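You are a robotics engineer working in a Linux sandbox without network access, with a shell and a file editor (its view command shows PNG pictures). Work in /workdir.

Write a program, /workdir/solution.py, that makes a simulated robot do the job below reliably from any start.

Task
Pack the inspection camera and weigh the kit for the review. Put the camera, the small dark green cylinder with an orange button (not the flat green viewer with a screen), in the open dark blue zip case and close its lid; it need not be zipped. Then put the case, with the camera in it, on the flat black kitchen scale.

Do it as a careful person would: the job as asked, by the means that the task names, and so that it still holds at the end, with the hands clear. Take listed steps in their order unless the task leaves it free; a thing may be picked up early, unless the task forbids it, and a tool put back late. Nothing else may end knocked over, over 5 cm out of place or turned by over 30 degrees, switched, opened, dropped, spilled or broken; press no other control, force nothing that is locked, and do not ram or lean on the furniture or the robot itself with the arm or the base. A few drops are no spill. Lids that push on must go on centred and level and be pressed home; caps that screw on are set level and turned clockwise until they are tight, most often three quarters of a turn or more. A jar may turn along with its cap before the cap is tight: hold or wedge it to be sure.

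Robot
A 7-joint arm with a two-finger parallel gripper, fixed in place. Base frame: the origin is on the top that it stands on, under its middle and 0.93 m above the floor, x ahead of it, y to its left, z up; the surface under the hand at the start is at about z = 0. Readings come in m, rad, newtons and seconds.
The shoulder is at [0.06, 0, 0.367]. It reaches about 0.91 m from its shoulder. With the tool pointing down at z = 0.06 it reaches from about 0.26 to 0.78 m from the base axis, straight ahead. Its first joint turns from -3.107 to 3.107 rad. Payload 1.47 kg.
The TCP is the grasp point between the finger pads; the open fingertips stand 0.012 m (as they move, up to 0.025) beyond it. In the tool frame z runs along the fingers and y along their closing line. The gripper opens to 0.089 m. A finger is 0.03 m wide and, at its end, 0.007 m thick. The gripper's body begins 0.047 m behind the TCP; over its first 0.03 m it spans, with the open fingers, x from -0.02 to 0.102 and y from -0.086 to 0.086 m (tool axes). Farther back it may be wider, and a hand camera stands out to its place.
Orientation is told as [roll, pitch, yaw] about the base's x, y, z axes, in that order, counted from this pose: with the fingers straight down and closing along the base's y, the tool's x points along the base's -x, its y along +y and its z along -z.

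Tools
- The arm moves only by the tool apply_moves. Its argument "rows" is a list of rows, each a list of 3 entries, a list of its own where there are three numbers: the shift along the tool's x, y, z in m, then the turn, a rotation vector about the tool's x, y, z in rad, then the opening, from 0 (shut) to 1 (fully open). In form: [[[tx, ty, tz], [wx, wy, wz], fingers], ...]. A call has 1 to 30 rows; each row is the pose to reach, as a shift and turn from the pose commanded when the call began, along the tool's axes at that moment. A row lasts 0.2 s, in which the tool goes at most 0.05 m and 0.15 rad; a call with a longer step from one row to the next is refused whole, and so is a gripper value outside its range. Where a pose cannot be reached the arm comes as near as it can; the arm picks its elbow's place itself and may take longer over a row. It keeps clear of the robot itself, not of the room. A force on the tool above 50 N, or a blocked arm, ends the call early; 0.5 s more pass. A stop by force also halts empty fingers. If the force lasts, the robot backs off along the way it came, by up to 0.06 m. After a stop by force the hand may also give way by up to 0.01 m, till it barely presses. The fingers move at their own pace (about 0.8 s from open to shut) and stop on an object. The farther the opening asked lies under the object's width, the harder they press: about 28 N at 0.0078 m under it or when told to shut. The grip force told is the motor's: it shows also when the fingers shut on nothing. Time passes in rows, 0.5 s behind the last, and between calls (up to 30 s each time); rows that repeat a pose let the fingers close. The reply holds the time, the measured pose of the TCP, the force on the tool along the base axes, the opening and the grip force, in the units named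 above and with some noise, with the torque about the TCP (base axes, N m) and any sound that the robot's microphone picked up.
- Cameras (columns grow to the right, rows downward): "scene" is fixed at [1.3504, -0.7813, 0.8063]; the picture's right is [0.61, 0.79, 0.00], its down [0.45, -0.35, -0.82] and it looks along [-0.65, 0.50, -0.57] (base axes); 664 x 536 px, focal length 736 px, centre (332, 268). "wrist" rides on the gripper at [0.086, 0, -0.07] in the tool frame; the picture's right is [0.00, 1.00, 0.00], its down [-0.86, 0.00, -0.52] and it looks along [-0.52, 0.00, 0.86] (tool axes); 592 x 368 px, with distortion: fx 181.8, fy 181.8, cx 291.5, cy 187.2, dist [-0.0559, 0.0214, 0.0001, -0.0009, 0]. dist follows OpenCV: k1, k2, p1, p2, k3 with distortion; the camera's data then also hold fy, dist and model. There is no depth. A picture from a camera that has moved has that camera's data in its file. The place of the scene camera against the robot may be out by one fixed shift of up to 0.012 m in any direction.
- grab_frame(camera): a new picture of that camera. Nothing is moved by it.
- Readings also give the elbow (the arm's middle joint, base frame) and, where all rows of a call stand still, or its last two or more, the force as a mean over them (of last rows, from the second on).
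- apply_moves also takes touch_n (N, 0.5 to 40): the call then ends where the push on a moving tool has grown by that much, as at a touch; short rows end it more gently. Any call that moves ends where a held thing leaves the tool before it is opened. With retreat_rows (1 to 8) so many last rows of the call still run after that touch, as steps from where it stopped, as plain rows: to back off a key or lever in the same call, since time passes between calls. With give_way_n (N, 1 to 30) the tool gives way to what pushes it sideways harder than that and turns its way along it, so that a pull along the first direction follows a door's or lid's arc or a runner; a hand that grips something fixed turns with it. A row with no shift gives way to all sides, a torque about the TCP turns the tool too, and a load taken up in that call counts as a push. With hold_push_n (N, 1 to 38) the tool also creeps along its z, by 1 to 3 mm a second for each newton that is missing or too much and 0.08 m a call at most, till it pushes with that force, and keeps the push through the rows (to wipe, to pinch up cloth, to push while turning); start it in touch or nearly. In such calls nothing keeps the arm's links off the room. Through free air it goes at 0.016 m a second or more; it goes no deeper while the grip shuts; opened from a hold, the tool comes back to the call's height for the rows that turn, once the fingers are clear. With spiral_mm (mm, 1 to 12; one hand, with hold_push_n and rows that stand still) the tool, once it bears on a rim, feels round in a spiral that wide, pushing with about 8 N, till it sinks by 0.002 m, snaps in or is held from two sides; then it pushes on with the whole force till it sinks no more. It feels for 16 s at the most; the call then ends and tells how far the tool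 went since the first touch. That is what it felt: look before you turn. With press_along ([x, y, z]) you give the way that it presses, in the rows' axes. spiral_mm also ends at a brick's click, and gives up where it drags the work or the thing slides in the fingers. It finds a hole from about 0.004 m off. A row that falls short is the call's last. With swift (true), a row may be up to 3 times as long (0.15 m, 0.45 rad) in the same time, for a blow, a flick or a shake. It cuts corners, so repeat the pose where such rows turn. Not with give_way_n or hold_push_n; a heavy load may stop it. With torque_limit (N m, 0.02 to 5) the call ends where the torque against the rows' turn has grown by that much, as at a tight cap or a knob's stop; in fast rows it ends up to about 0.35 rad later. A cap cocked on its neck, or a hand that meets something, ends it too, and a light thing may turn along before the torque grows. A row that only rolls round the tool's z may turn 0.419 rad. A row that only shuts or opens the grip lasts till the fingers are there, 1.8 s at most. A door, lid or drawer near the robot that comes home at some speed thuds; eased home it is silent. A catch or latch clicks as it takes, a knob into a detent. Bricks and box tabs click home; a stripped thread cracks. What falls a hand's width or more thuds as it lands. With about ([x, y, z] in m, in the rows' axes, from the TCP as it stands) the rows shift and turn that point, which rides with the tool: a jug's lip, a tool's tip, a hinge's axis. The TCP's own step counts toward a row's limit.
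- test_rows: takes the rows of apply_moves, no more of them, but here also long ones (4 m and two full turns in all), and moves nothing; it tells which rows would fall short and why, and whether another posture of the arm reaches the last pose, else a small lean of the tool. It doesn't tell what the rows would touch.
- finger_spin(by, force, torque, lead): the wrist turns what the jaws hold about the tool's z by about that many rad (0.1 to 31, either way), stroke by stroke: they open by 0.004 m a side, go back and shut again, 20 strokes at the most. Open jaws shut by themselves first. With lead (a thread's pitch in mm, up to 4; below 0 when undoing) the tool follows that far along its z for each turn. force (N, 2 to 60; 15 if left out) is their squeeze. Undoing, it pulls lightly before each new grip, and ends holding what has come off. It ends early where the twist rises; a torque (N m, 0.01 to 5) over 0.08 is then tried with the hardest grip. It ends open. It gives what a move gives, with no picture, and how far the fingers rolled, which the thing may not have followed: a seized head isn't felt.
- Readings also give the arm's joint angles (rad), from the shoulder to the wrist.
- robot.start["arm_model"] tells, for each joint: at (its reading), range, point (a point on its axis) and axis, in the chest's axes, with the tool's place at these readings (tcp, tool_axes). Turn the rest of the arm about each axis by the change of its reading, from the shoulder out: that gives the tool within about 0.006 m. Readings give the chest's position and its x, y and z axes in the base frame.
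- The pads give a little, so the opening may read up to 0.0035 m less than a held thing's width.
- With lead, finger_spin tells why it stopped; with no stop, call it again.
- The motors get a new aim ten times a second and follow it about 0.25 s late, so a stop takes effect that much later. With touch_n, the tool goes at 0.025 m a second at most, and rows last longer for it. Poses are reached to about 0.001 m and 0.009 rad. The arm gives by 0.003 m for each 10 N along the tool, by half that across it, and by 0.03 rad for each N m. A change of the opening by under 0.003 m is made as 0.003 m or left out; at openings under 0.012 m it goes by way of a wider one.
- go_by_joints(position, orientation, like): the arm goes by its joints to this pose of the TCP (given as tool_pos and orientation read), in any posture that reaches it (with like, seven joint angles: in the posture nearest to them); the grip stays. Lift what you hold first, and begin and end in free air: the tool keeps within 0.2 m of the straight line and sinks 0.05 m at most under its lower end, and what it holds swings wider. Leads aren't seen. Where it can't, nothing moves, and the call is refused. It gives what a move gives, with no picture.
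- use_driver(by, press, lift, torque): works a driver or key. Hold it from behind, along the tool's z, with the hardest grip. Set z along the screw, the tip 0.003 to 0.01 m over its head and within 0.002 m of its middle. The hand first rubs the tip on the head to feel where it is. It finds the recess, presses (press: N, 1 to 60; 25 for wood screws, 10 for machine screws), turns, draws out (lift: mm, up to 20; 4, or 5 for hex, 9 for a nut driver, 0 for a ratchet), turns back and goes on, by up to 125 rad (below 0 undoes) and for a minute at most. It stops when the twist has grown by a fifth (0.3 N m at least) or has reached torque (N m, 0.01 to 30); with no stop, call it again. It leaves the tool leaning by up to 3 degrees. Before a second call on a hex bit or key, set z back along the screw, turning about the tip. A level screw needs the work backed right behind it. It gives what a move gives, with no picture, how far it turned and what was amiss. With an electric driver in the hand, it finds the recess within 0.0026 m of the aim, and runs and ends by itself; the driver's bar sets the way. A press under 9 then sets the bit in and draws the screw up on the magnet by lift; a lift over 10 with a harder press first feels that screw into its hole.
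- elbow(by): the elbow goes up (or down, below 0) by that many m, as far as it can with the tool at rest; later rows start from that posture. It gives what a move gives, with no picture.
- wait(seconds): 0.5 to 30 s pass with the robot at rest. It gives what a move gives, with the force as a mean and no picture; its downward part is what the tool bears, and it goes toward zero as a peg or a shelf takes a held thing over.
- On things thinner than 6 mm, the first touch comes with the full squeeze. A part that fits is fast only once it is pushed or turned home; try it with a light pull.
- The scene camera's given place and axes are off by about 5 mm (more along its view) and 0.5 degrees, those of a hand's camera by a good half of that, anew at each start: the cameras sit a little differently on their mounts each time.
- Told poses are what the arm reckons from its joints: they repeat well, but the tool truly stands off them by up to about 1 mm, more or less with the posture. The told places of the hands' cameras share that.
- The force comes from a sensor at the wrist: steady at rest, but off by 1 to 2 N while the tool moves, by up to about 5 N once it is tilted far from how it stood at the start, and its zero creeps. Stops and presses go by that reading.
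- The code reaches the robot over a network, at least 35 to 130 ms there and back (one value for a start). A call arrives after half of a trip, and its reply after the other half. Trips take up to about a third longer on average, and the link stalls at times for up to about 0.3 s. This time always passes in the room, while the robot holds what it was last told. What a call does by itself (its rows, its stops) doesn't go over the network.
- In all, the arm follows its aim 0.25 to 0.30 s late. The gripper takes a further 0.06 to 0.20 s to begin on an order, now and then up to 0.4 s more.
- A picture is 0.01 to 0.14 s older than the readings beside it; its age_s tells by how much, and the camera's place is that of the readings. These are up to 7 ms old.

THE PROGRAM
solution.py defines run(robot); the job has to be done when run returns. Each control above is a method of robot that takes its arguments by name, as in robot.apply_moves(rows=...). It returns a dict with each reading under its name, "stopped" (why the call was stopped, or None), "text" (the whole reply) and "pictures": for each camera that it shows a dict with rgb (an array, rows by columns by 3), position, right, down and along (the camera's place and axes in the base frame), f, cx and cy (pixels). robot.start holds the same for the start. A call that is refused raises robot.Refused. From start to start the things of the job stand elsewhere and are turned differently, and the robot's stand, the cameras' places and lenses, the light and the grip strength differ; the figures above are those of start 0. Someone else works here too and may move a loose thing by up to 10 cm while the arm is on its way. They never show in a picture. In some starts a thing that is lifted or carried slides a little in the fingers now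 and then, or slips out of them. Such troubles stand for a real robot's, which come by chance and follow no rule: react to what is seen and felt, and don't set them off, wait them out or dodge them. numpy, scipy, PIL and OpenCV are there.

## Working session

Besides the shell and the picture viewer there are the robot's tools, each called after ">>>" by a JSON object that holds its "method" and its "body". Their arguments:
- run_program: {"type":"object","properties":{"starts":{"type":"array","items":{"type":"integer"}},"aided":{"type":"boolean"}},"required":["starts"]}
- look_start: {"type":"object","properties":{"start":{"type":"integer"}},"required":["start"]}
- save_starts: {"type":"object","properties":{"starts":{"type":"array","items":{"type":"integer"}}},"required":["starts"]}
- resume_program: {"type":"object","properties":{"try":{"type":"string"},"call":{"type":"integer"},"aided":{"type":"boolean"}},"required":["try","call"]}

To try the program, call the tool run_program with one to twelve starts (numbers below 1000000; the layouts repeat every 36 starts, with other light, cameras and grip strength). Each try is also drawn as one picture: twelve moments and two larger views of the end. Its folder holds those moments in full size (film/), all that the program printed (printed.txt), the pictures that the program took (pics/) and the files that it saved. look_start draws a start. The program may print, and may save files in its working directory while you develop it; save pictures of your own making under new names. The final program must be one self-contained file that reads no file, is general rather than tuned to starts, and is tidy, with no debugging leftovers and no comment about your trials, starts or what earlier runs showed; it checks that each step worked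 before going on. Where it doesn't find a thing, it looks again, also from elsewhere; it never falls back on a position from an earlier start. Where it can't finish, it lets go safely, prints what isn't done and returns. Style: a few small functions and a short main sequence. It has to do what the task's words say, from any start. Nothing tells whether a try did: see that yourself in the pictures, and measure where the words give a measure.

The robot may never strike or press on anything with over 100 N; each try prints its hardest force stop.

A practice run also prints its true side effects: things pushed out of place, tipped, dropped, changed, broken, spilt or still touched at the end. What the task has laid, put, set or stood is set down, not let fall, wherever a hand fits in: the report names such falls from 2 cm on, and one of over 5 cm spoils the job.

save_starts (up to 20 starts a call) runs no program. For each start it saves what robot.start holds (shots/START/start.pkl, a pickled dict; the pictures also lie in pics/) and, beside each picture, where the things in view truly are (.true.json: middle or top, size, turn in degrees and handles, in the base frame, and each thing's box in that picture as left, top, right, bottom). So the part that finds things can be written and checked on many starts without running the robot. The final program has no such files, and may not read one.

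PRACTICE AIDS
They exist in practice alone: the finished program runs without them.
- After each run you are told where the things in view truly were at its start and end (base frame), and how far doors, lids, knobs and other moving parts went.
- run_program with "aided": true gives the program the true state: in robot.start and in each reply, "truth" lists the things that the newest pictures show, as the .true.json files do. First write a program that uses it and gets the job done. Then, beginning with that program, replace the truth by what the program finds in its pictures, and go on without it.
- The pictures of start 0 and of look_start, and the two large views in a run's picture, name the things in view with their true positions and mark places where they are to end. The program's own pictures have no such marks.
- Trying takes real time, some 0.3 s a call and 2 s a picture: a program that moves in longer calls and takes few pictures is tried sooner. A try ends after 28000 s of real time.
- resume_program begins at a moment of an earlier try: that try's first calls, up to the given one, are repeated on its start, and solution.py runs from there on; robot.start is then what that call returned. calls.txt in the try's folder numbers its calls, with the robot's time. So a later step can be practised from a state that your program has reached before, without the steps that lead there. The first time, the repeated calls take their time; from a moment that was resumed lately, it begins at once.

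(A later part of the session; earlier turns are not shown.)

View /workdir/dev/sc0.png

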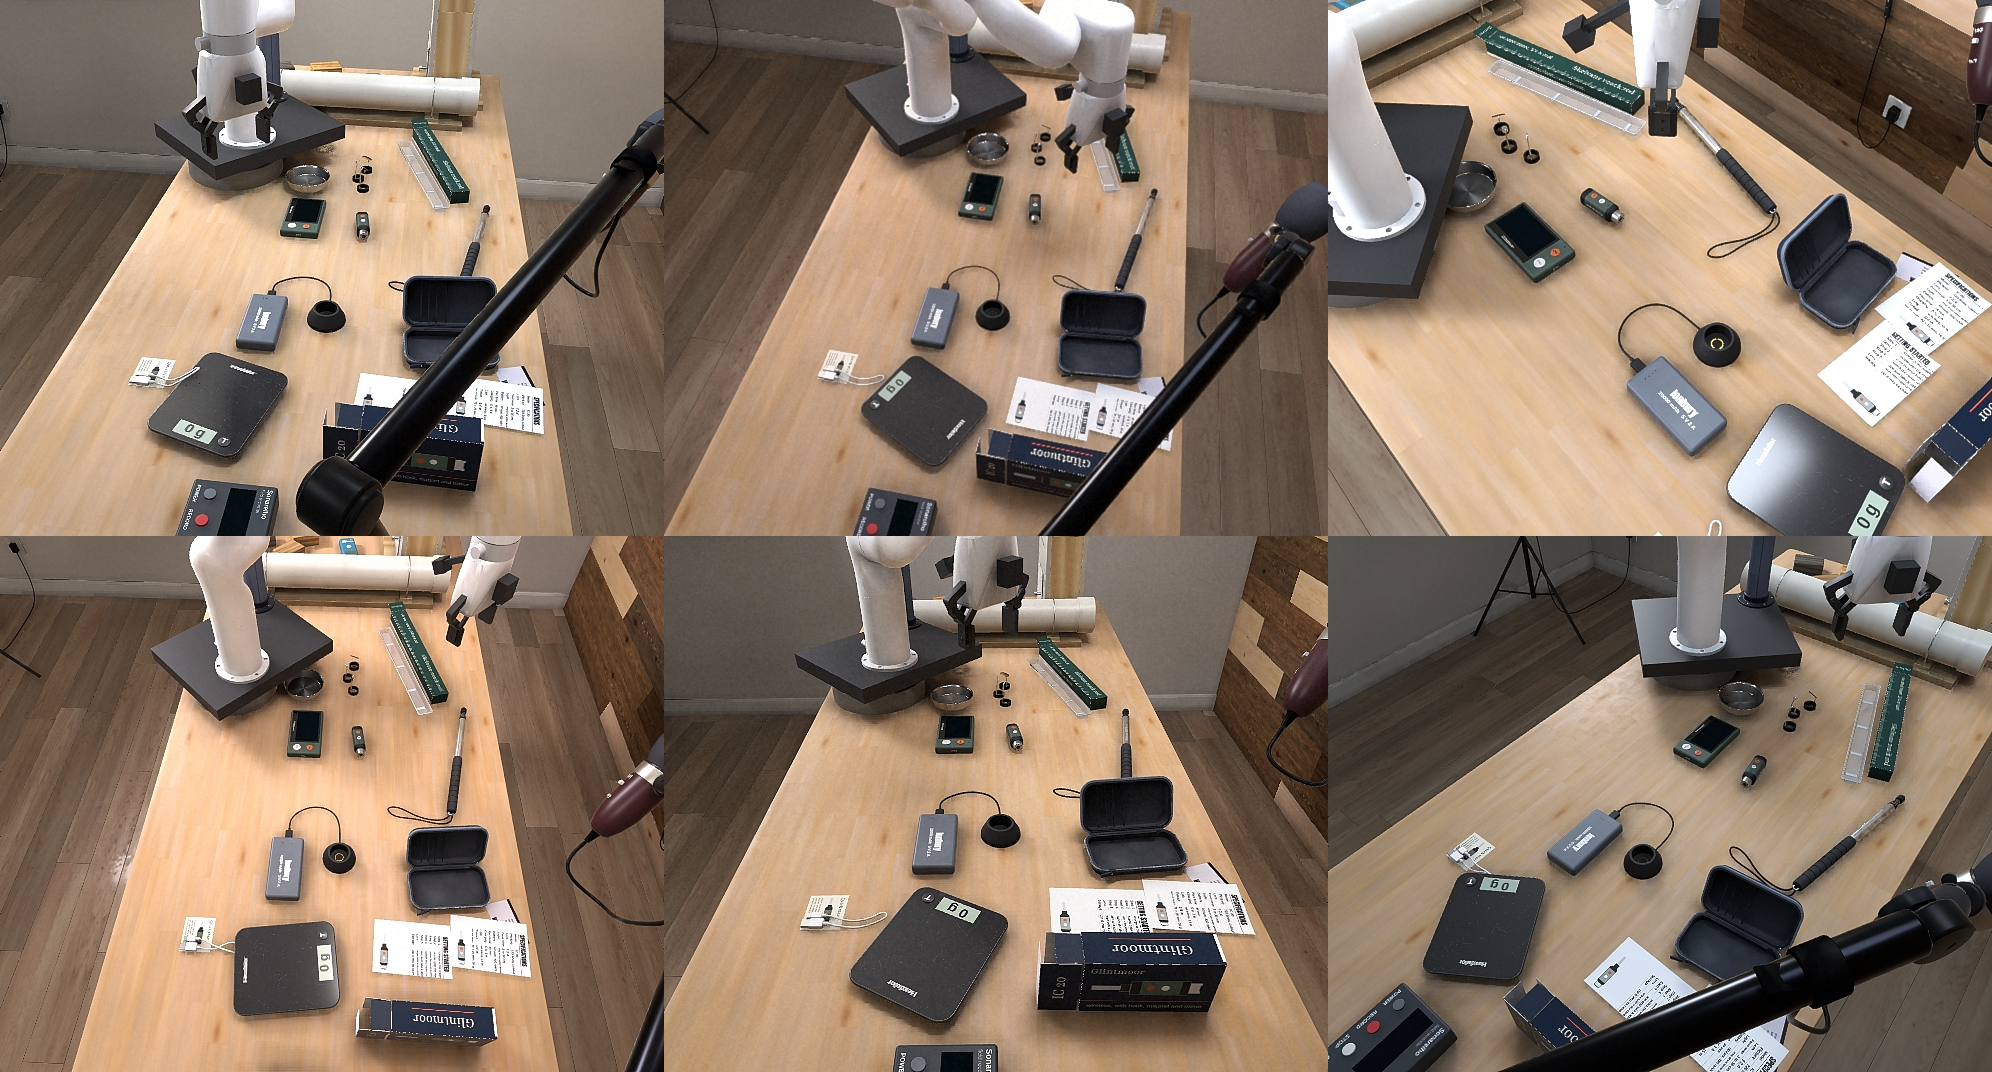

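View /workdir/dev/sc2.png

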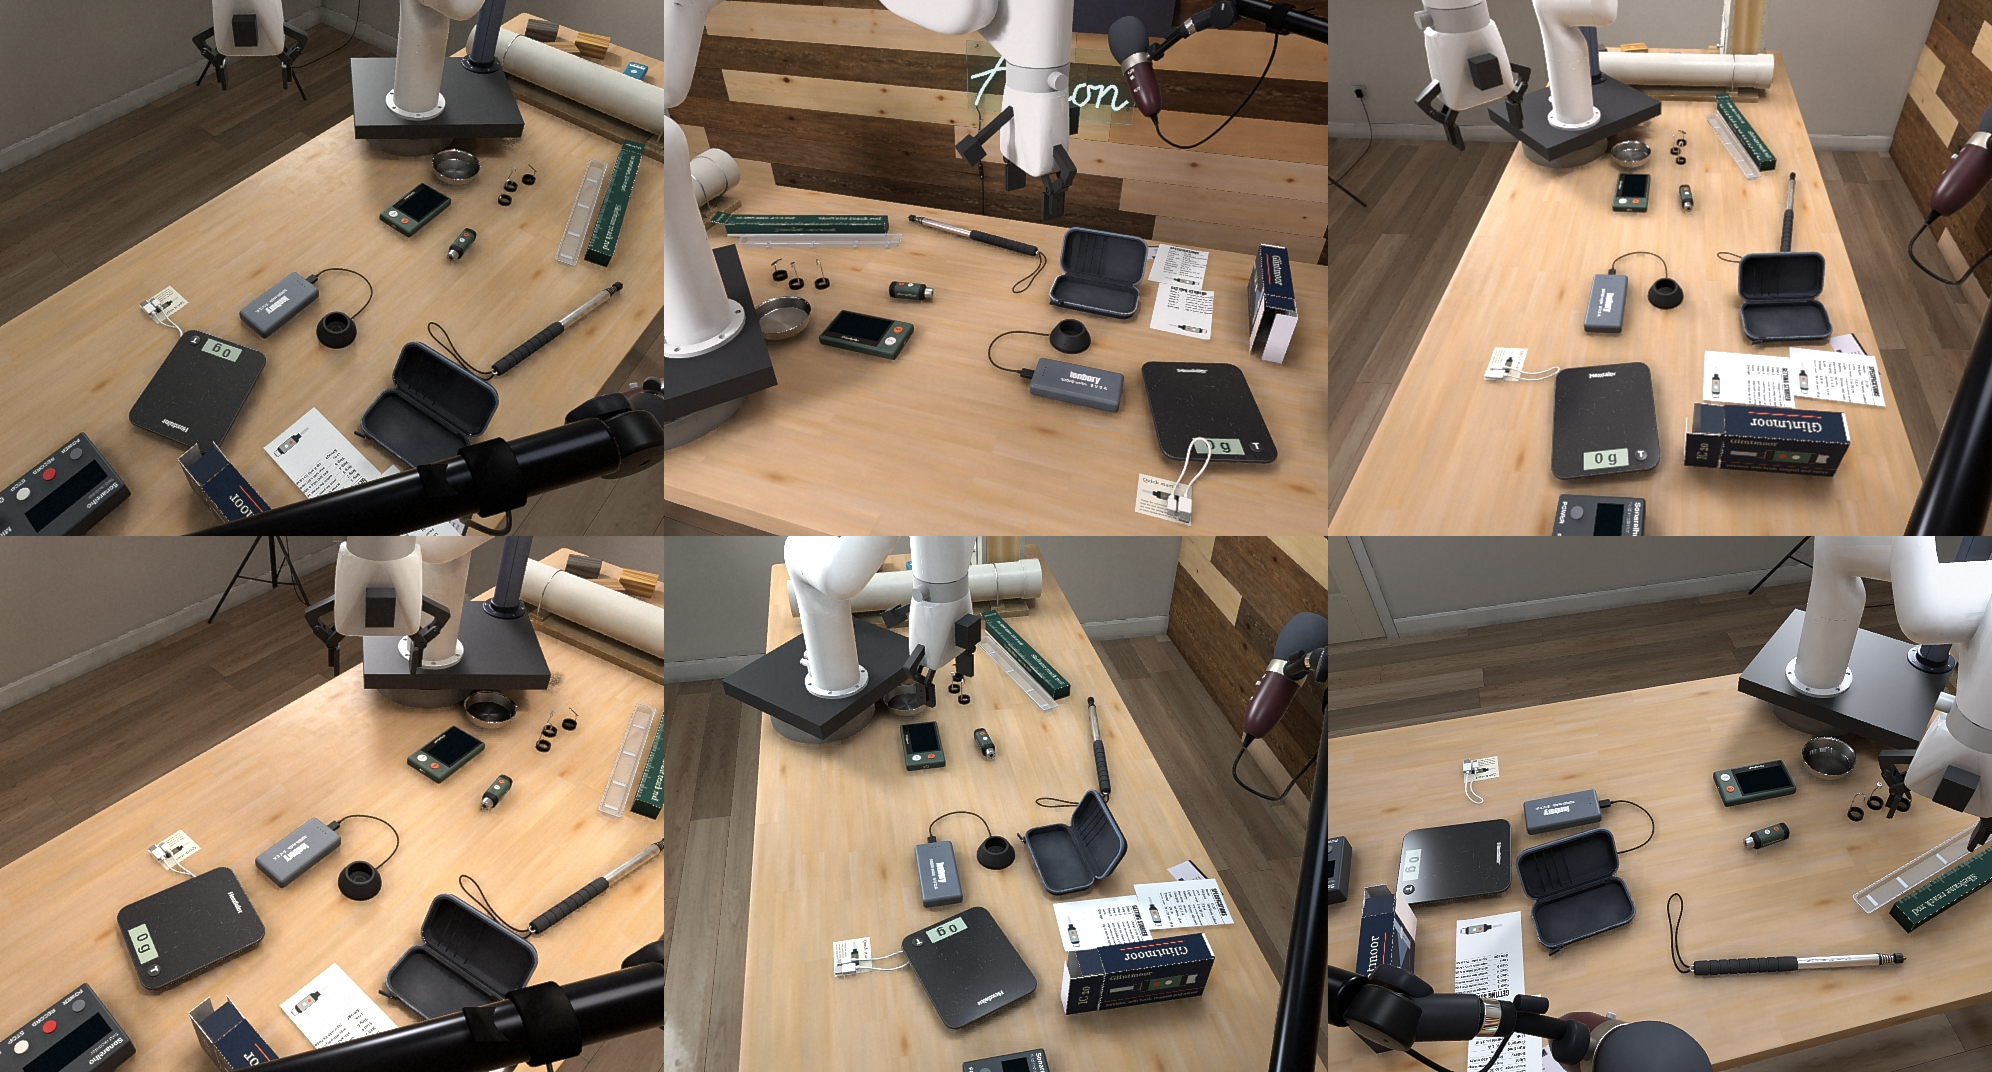

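View /workdir/dev/sc5.png

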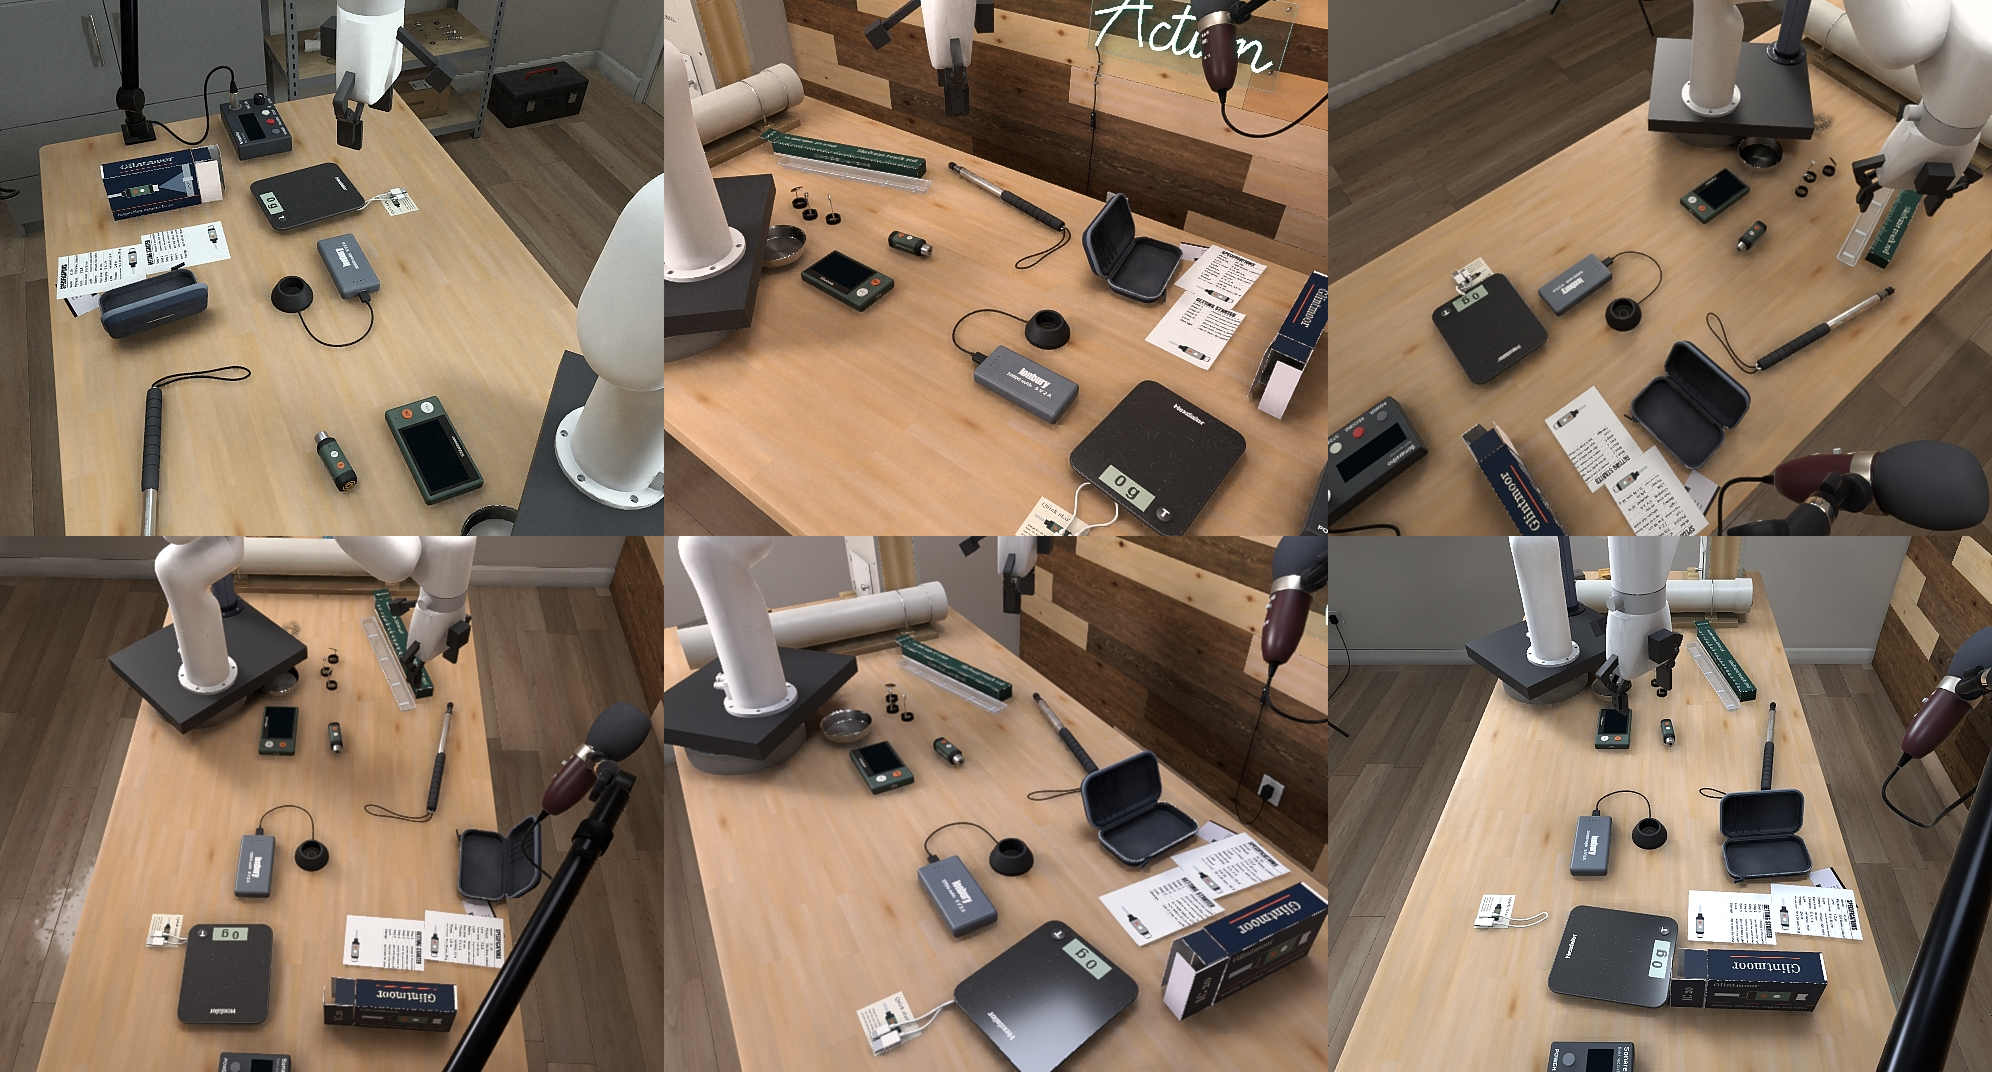

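View /workdir/dev/sc1.png

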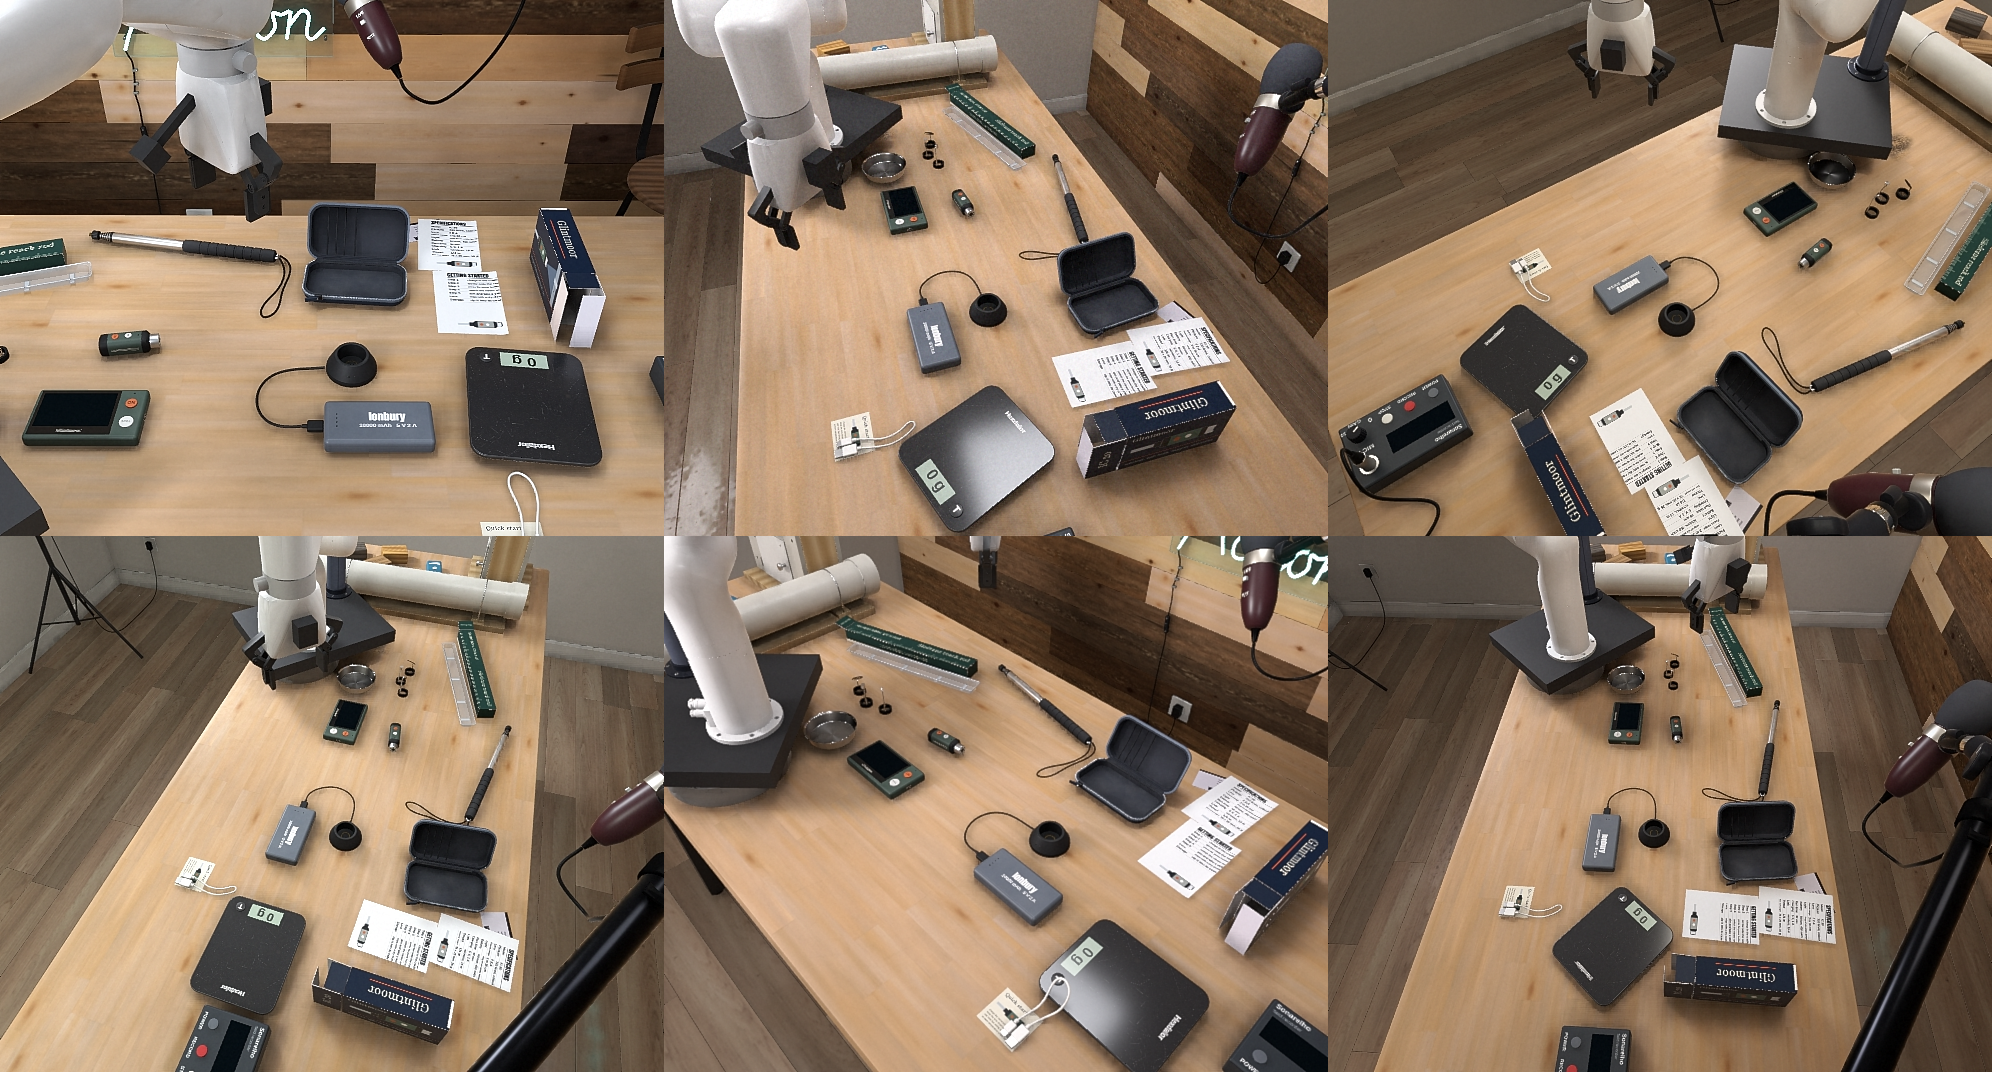

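View /workdir/dev/sc3.png

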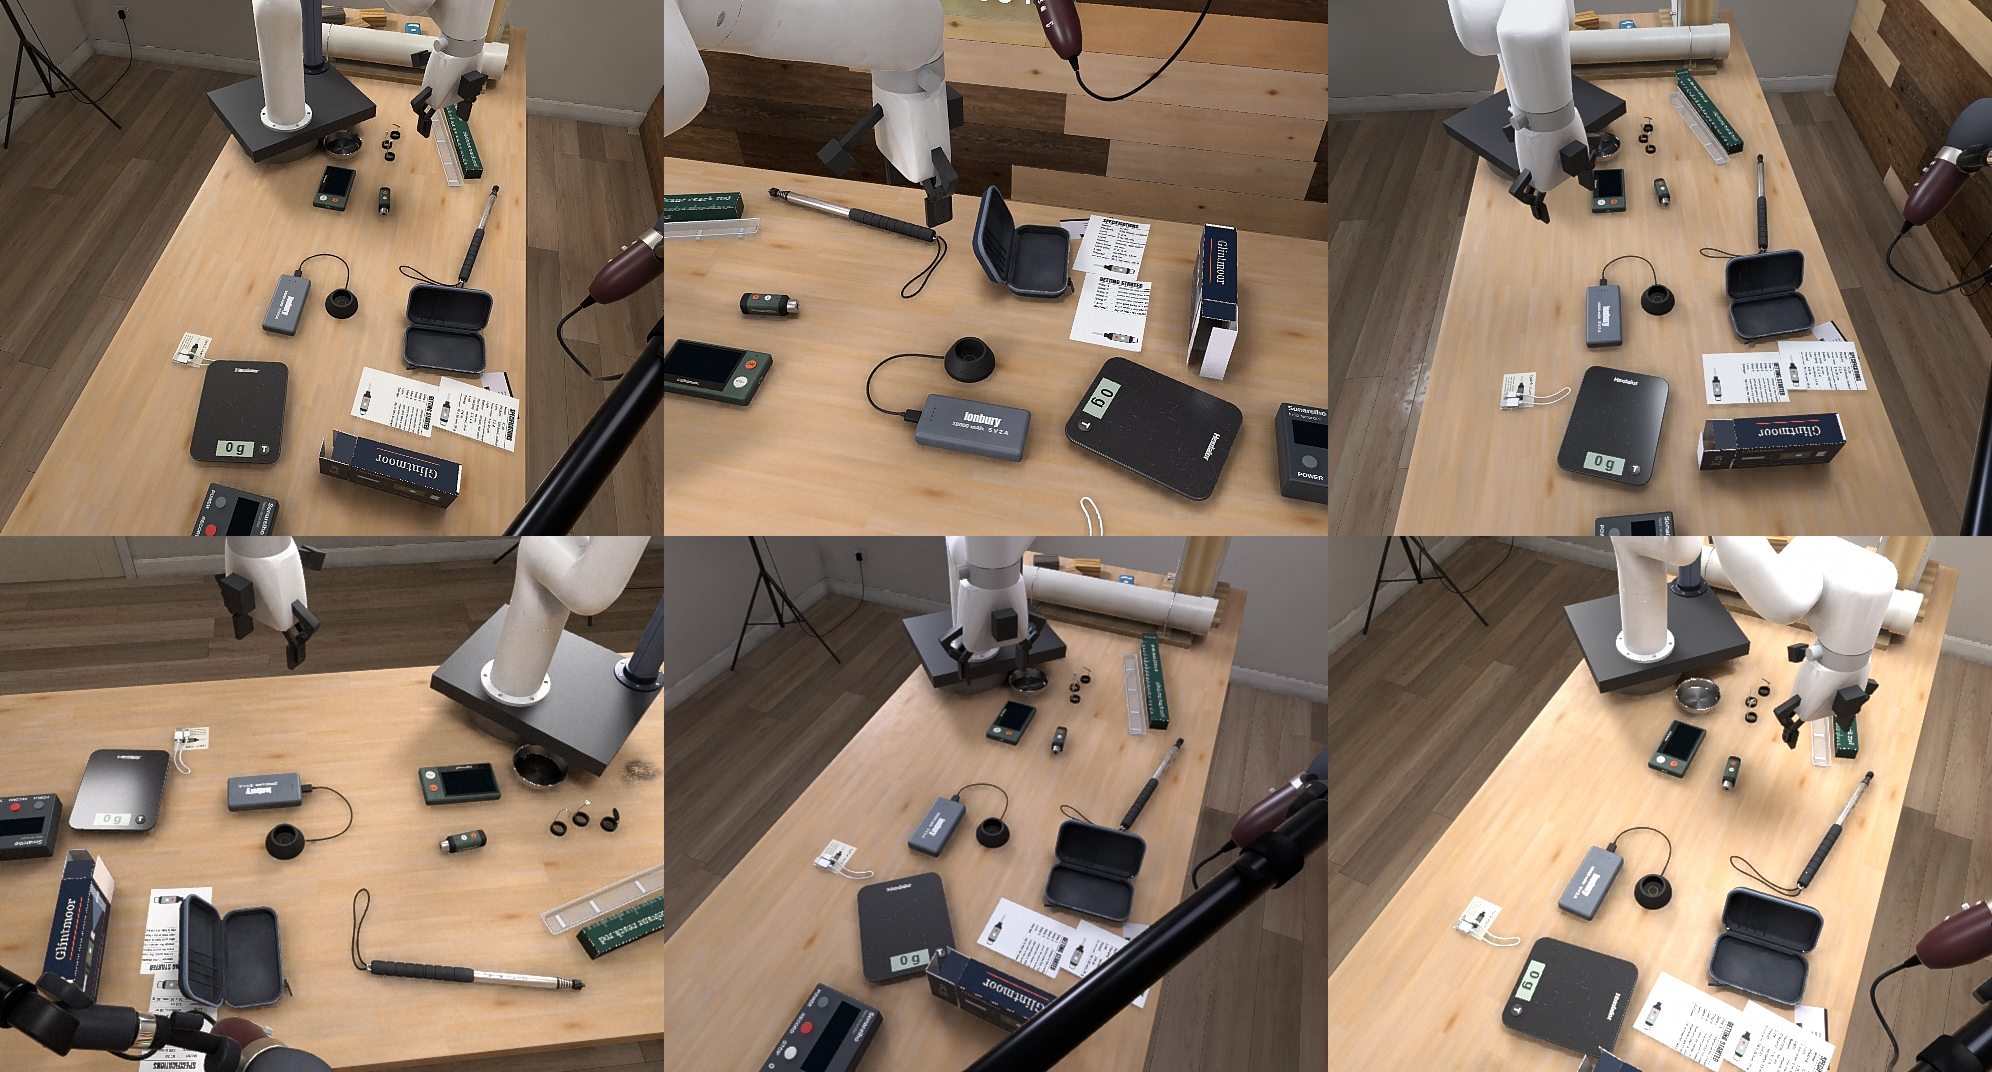

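View /workdir/dev/wr0.png

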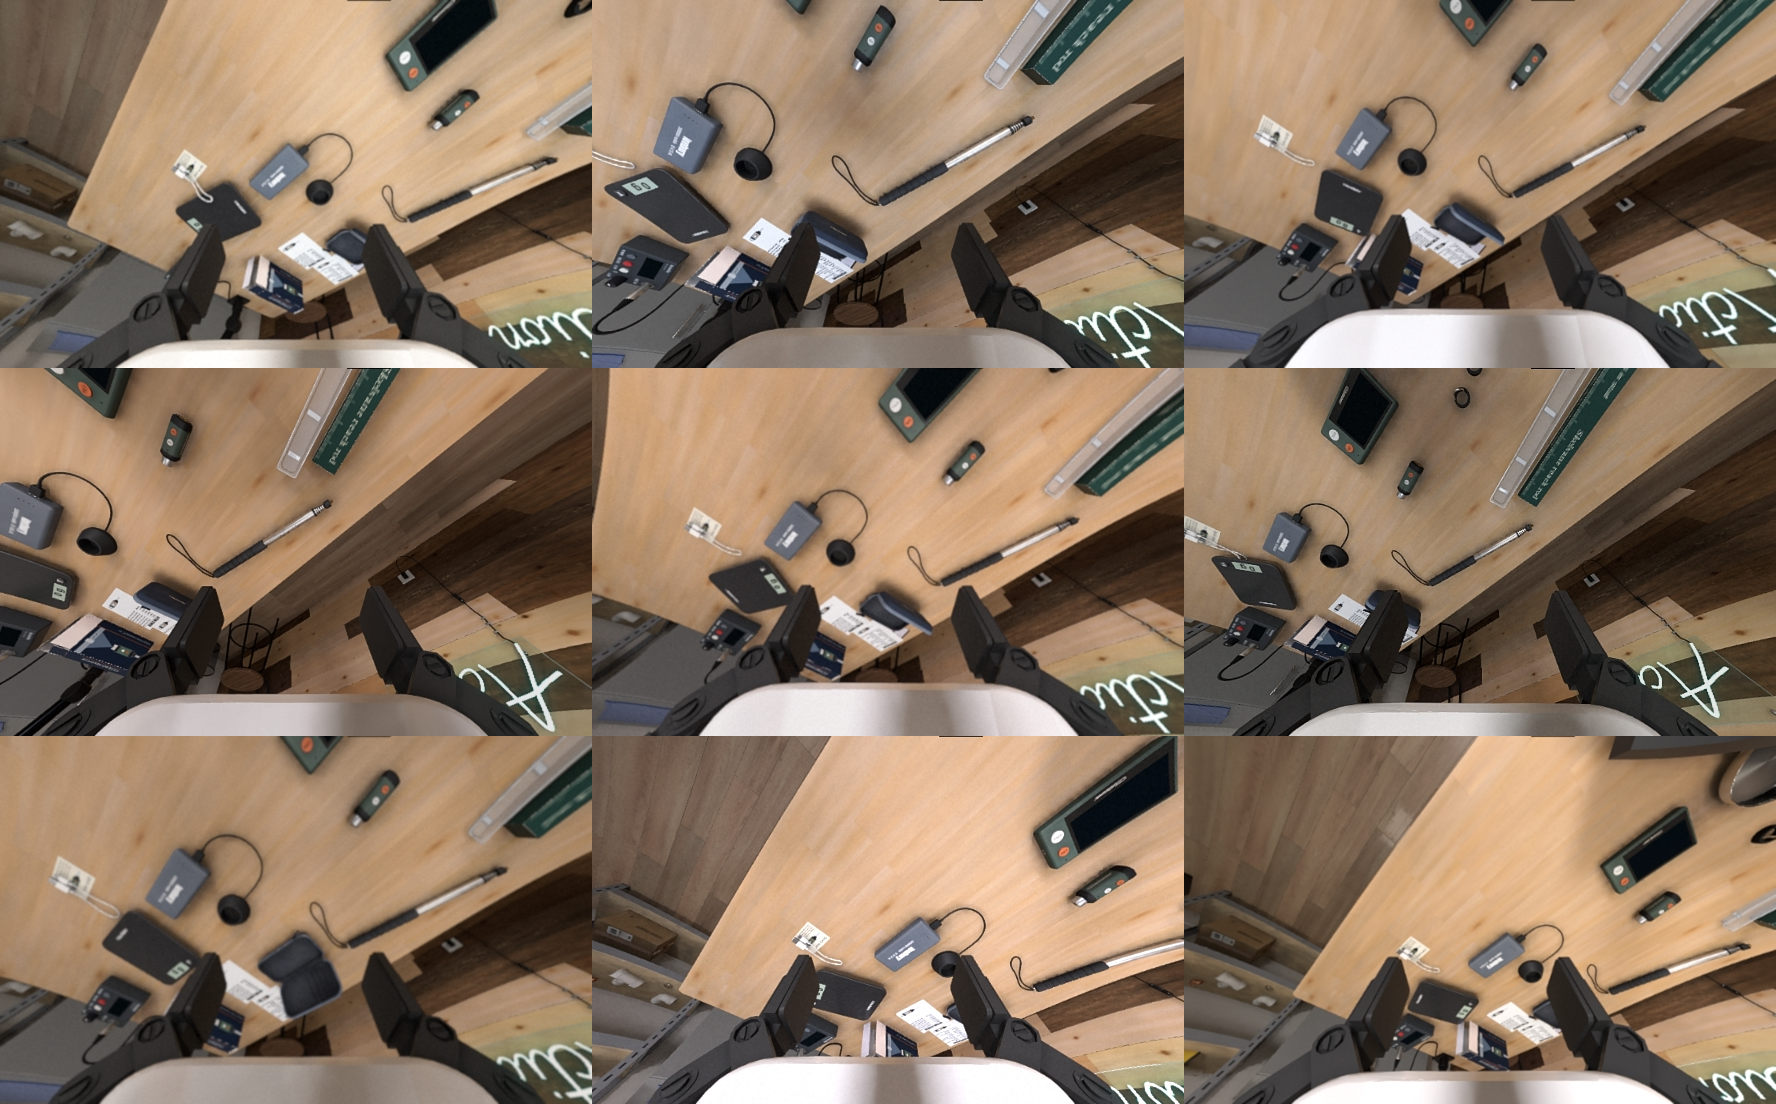

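```bash
cd /workdir; cat > dev/tri.py <<'E'
import pickle, json, numpy as np, cv2
def ray(i,u,v):
    p=pickle.load(open(f'shots/{i}/start.pkl','rb'))['pictures']['scene']
    d=p['along']+p['right']*(u-p['cx'])/p['f']+p['down']*(v-p['cy'])/p['f']
    return p['position'],d/np.linalg.norm(d)
def tri(obs):
    A=np.zeros((3,3));b=np.zeros(3)
    R=[ray(*o) for o in obs]
    for o,d in R:
        M=np.eye(3)-np.outer(d,d);A+=M;b+=M@o
    x=np.linalg.solve(A,b)
    return x.round(3),[round(float(np.linalg.norm(np.cross(x-o,d))),3) for o,d in R]
print('mic tip B',tri([(3,597,296),(6,397,66),(8,500,492),(19,410,60),(18,590,300),(20,578,217)]))
print('mic head B',tri([(16,632,105),(20,650,135),(32,600,480)]))
print('cable low B',tri([(6,430,103),(19,440,100),(31,590,138)]))
for i in (0,6,17,21,33):
    for x in json.load(open(f'shots/{i}/pics/000_scene.true.json'))['things']:
        if 'case' in x['name'] or 'cord' in x['name']: print(i,x)
names=set()
for i in range(36):
    for c in ('scene','wrist'):
        for x in json.load(open(f'shots/{i}/pics/000_{c}.true.json'))['things']: names.add(x['name'])
print(names)
out=[]
for i,(u,v) in ((6,(358,255)),(19,(360,245)),(13,(435,272)),(30,(155,305))):
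    im=cv2.imread(f'shots/{i}/pics/000_scene.png')[v-75:v+75,u-75:u+75]
    im=(255*(im/255.)**0.6).astype(np.uint8)
    out.append(cv2.resize(im,None,fx=3.3,fy=3.3,interpolation=cv2.INTER_CUBIC))
cv2.imwrite('dev/a.png',np.hstack(out))
E
python3 dev/tri.py
```

```text
mic tip B (array([0.857, 0.082, 0.264]), [0.01, 0.005, 0.009, 0.002, 0.008, 0.015])
mic head B (array([0.857, 0.19 , 0.373]), [0.012, 0.009, 0.003])
cable low B (array([0.895, 0.041, 0.203]), [0.004, 0.007, 0.005])
0 {'name': 'zip case', 'centre': [0.77, -0.068, 0.01], 'size': [0.083, 0.148, 0.019], 'yaw': -40.0, 'tilt': 0, 'foot_top_z': [0.0, 0.019], 'box': [403, 327, 500, 370]}
0 {'name': 'zip case lid', 'centre': [0.713, -0.021, 0.052], 'handles': [[0.707, -0.016, 0.094]], 'moves': 'turns', 'axis': [-0.64, -0.77, 0.0], 'pivot': [0.737, -0.041, 0.02], 'now': 115.0, 'shut_open': [0.0, 178.0], 'box': [402, 275, 497, 328]}
0 {'name': 'lid pocket cord', 'centre': [0.687, -0.059, 0.054], 'corners': [[0.702, -0.071, 0.023], [0.673, -0.048, 0.086], [0.673, -0.048, 0.086], [0.702, -0.071, 0.023]], 'top_z': 0.086, 'box': [420, 280, 423, 323]}
6 {'name': 'zip case', 'centre': [0.669, -0.029, 0.01], 'size': [0.083, 0.148, 0.019], 'yaw': -140.0, 'tilt': 0, 'foot_top_z': [0.0, 0.019], 'box': [302, 259, 407, 306]}
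6 {'name': 'zip case lid', 'centre': [0.725, 0.019, 0.052], 'handles': [[0.731, 0.024, 0.094]], 'moves': 'turns', 'axis': [-0.65, 0.76, 0.0], 'pivot': [0.701, -0.001, 0.02], 'now': 115.0, 'shut_open': [0.0, 178.0], 'box': [307, 202, 410, 263]}
6 {'name': 'case zip', 'centre': [0.596, -0.018, 0.018], 'handles': [[0.593, -0.017, 0.018]], 'moves': 'slides', 'axis': [0.65, -0.76, 0.0], 'now': 0.0, 'shut_open': [0.104, 0.0], 'box': [305, 294, 322, 302]}
6 {'name': 'wrist cord', 'centre': [0.59, 0.052, 0.002], 'corners': [[0.635, 0.1, 0.01], [0.528, 0.016, 0.002], [0.535, 0.012, 0.002], [0.64, 0.089, 0.003]], 'top_z': 0.01, 'box': [260, 255, 291, 318]}
6 {'name': 'lid pocket cord', 'centre': [0.692, 0.051, 0.054], 'corners': [[0.706, 0.063, 0.086], [0.677, 0.039, 0.023], [0.677, 0.039, 0.023], [0.706, 0.063, 0.086]], 'top_z': 0.086, 'box': [326, 207, 330, 255]}
6 {'name': 'lid pocket cord', 'centre': [0.7, 0.041, 0.054], 'corners': [[0.714, 0.053, 0.086], [0.686, 0.029, 0.023], [0.686, 0.029, 0.023], [0.714, 0.053, 0.086]], 'top_z': 0.086, 'box': [335, 208, 339, 255]}
6 {'name': 'lid pocket cord', 'centre': [0.709, 0.031, 0.054], 'corners': [[0.723, 0.043, 0.086], [0.694, 0.019, 0.023], [0.694, 0.019, 0.023], [0.723, 0.043, 0.086]], 'top_z': 0.086, 'box': [343, 208, 347, 256]}
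17 {'name': 'zip case', 'centre': [0.672, -0.121, 0.01], 'size': [0.083, 0.148, 0.019], 'yaw': 53.0, 'tilt': 0, 'foot_top_z': [0.0, 0.019], 'box': [203, 340, 308, 413]}
17 {'name': 'zip case lid', 'centre': [0.628, -0.18, 0.052], 'handles': [[0.622, -0.187, 0.094]], 'moves': 'turns', 'axis': [0.8, -0.6, 0.0], 'pivot': [0.646, -0.155, 0.02], 'now': 114.8, 'shut_open': [0.0, 178.0], 'box': [188, 291, 291, 364]}
17 {'name': 'wrist cord', 'centre': [0.625, 0.017, 0.002], 'corners': [[0.67, 0.065, 0.01], [0.564, -0.019, 0.002], [0.57, -0.023, 0.002], [0.676, 0.053, 0.003]], 'top_z': 0.01, 'box': [339, 357, 362, 438]}
21 {'name': 'zip case', 'centre': [0.728, -0.043, 0.01], 'size': [0.083, 0.148, 0.019], 'yaw': 137.0, 'tilt': 0, 'foot_top_z': [0.0, 0.019], 'box': [221, 370, 284, 473]}
21 {'name': 'zip case lid', 'centre': [0.781, -0.093, 0.052], 'handles': [[0.787, -0.099, 0.094]], 'moves': 'turns', 'axis': [0.69, 0.73, 0.0], 'pivot': [0.759, -0.072, 0.02], 'now': 115.0, 'shut_open': [0.0, 178.0], 'box': [178, 358, 223, 472]}
33 {'name': 'zip case', 'centre': [0.747, 0.114, 0.01], 'size': [0.083, 0.148, 0.019], 'yaw': -142.0, 'tilt': 0, 'foot_top_z': [0.0, 0.02], 'box': [457, 293, 506, 366]}
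33 {'name': 'zip case lid', 'centre': [0.805, 0.158, 0.053], 'handles': [[0.812, 0.164, 0.094]], 'moves': 'turns', 'axis': [-0.61, 0.79, 0.0], 'pivot': [0.781, 0.14, 0.02], 'now': 115.1, 'shut_open': [0.0, 178.0], 'box': [505, 279, 542, 363]}
33 {'name': 'wrist cord', 'centre': [0.554, 0.087, 0.002], 'corners': [[0.6, 0.136, 0.01], [0.493, 0.051, 0.002], [0.5, 0.048, 0.002], [0.605, 0.124, 0.003]], 'top_z': 0.01, 'box': [364, 268, 433, 287]}
33 {'name': 'case zip', 'centre': [0.675, 0.127, 0.018], 'handles': [[0.671, 0.129, 0.018]], 'moves': 'slides', 'axis': [0.61, -0.79, 0.0], 'now': 0.0, 'shut_open': [0.104, 0.0], 'box': [456, 293, 461, 305]}
33 {'name': 'lid pocket cord', 'centre': [0.773, 0.192, 0.054], 'corners': [[0.788, 0.204, 0.086], [0.758, 0.18, 0.023], [0.758, 0.18, 0.023], [0.788, 0.204, 0.086]], 'top_z': 0.086}
33 {'name': 'lid pocket cord', 'centre': [0.781, 0.182, 0.054], 'corners': [[0.796, 0.193, 0.086], [0.766, 0.17, 0.023], [0.766, 0.17, 0.023], [0.796, 0.193, 0.086]], 'top_z': 0.086, 'box': [510, 301, 533, 315]}
33 {'name': 'lid pocket cord', 'centre': [0.789, 0.172, 0.054], 'corners': [[0.804, 0.183, 0.086], [0.774, 0.16, 0.023], [0.774, 0.16, 0.023], [0.804, 0.183, 0.086]], 'top_z': 0.086, 'box': [510, 307, 534, 321]}
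{'cradle plug', 'lid pocket cord', 'telescopic stick', 'hook tip', 'wrist cord', 'small white plug', 'stick third section', 'clear packing tray', 'big white plug', 'inspection camera', 'camera box dust flap', 'case zip', 'foam windscreen', 'stick tip section', 'white charging lead', 'camera power button', 'zip case', 'kitchen scale tare button', 'stick first section', 'charging cradle', 'stick second section', 'cradle lead', 'long carton', 'kitchen scale', 'steel parts dish', 'quick start card', 'magnet tip', 'mirror tip', 'camera light button', 'microphone', 'power bank', 'viewer power button', 'viewer still button', 'camera viewer', 'zip case lid'}
```

View /workdir/dev/a.png

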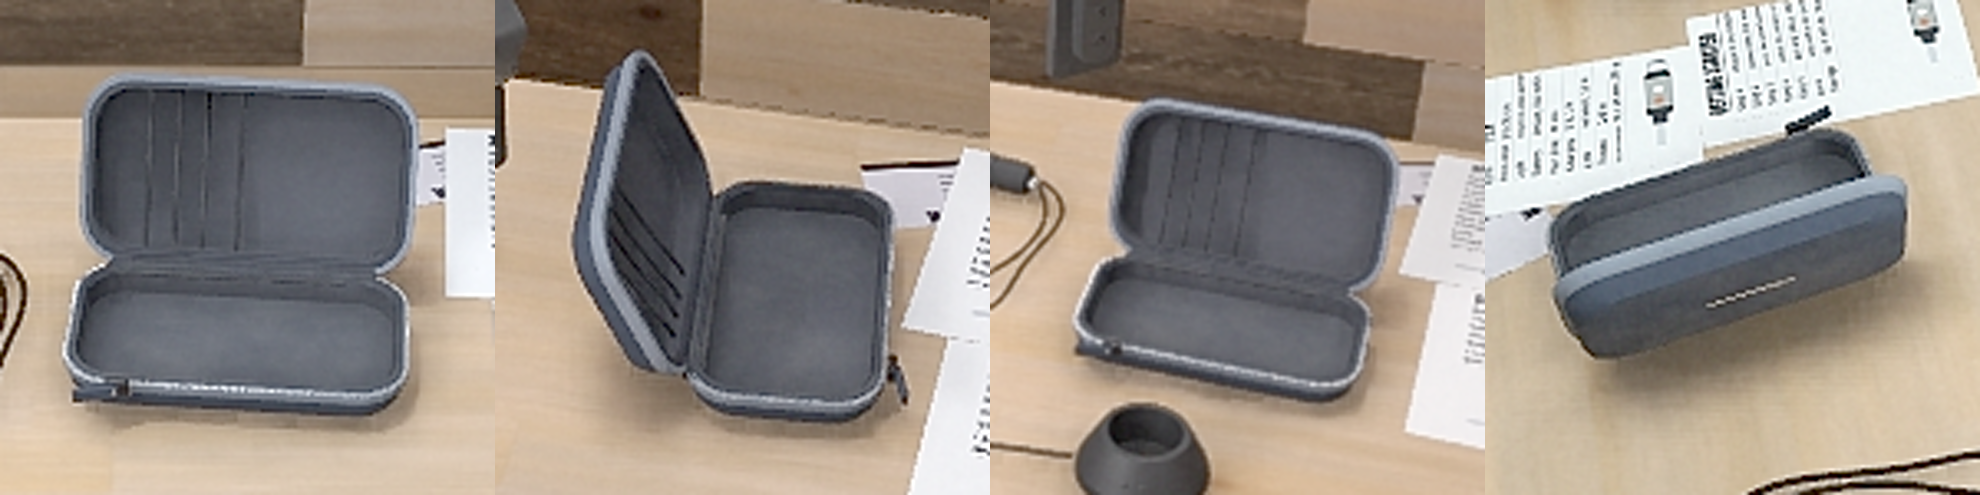

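```bash
cd /workdir; python3 - <<'E'
import json
seen={}
for i in range(36):
    for c in ('scene','wrist'):
        for x in json.load(open(f'shots/{i}/pics/000_{c}.true.json'))['things']:
            n=x['name']
            if n in ('microphone','foam windscreen') or (n in('camera power button','camera light button','kitchen scale tare button','camera box dust flap','telescopic stick') and n not in seen):
                seen[n]=1; x.pop('box',0); print(i,x)
for i in (0,10,13,31,32):
    for x in json.load(open(f'shots/{i}/pics/000_scene.true.json'))['things']:
        if x['name'] in ('white charging lead','kitchen scale'): x.pop('box',0); print(i,x)
E
```

```text
1 {'name': 'camera light button', 'centre': [0.395, 0.058, 0.026], 'handles': [[0.395, 0.058, 0.028]], 'moves': 'slides', 'axis': [0.0, 0.0, -1.0], 'now': -0.0, 'shut_open': [0.0, 0.002]}
1 {'name': 'telescopic stick', 'centre': [0.589, 0.181, 0.01], 'size': [0.02, 0.02, 0.272], 'yaw': 147.0, 'tilt': 90, 'foot_top_z': [0.0, 0.021], 'handles': [[0.623, 0.13, 0.01]]}
1 {'name': 'camera power button', 'centre': [0.382, 0.068, 0.026], 'handles': [[0.382, 0.068, 0.028]], 'moves': 'slides', 'axis': [0.0, 0.0, -1.0], 'now': -0.0, 'shut_open': [0.0, 0.002]}
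12 {'name': 'kitchen scale tare button', 'centre': [0.606, -0.404, 0.019], 'handles': [[0.606, -0.404, 0.021]], 'moves': 'slides', 'axis': [0.0, 0.0, -1.0], 'now': -0.0, 'shut_open': [0.0, 0.002]}
21 {'name': 'camera box dust flap', 'centre': [0.81, -0.304, 0.092], 'handles': [[0.801, -0.313, 0.092]], 'moves': 'turns', 'axis': [-0.69, 0.73, 0.0], 'pivot': [0.821, -0.294, 0.093], 'now': 88.8, 'shut_open': [0.0, 140.0]}
33 {'name': 'microphone', 'centre': [0.831, 0.179, 0.324], 'handles': [[0.828, 0.149, 0.295]], 'moves': 'turns', 'axis': [0.34, -0.68, 0.65], 'pivot': [0.832, 0.188, 0.332], 'now': 0.0, 'shut_open': [0.0, 25.0]}
33 {'name': 'foam windscreen', 'centre': [0.837, 0.226, 0.37], 'size': [0.074, 0.07, 0.082], 'yaw': -63.0, 'tilt': 46, 'foot_top_z': [0.306, 0.433]}
33 {'name': 'microphone', 'centre': [0.831, 0.179, 0.324], 'handles': [[0.828, 0.149, 0.295]], 'moves': 'turns', 'axis': [0.34, -0.68, 0.65], 'pivot': [0.832, 0.188, 0.332], 'now': 0.0, 'shut_open': [0.0, 25.0]}
33 {'name': 'foam windscreen', 'centre': [0.837, 0.226, 0.37], 'size': [0.074, 0.07, 0.082], 'yaw': -63.0, 'tilt': 46, 'foot_top_z': [0.306, 0.433]}
0 {'name': 'kitchen scale', 'centre': [0.649, -0.428, 0.009], 'size': [0.15, 0.18, 0.018], 'yaw': 28.0, 'tilt': 0, 'foot_top_z': [0.0, 0.018]}
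0 {'name': 'white charging lead', 'centre': [0.565, -0.456, 0.015], 'corners': [[0.587, -0.429, 0.033], [0.584, -0.425, 0.032], [0.527, -0.477, 0.003], [0.541, -0.484, 0.004]], 'top_z': 0.033}
10 {'name': 'kitchen scale', 'centre': [0.662, -0.441, 0.009], 'size': [0.15, 0.18, 0.018], 'yaw': -134.0, 'tilt': 0, 'foot_top_z': [0.0, 0.018]}
13 {'name': 'kitchen scale', 'centre': [0.654, -0.396, 0.009], 'size': [0.15, 0.18, 0.018], 'yaw': -30.0, 'tilt': 0, 'foot_top_z': [0.0, 0.018]}
31 {'name': 'kitchen scale', 'centre': [0.626, -0.37, 0.009], 'size': [0.15, 0.18, 0.018], 'yaw': -53.0, 'tilt': 0, 'foot_top_z': [0.0, 0.018]}
32 {'name': 'kitchen scale', 'centre': [0.59, -0.376, 0.009], 'size': [0.15, 0.18, 0.018], 'yaw': -47.0, 'tilt': 0, 'foot_top_z': [0.0, 0.018]}
```

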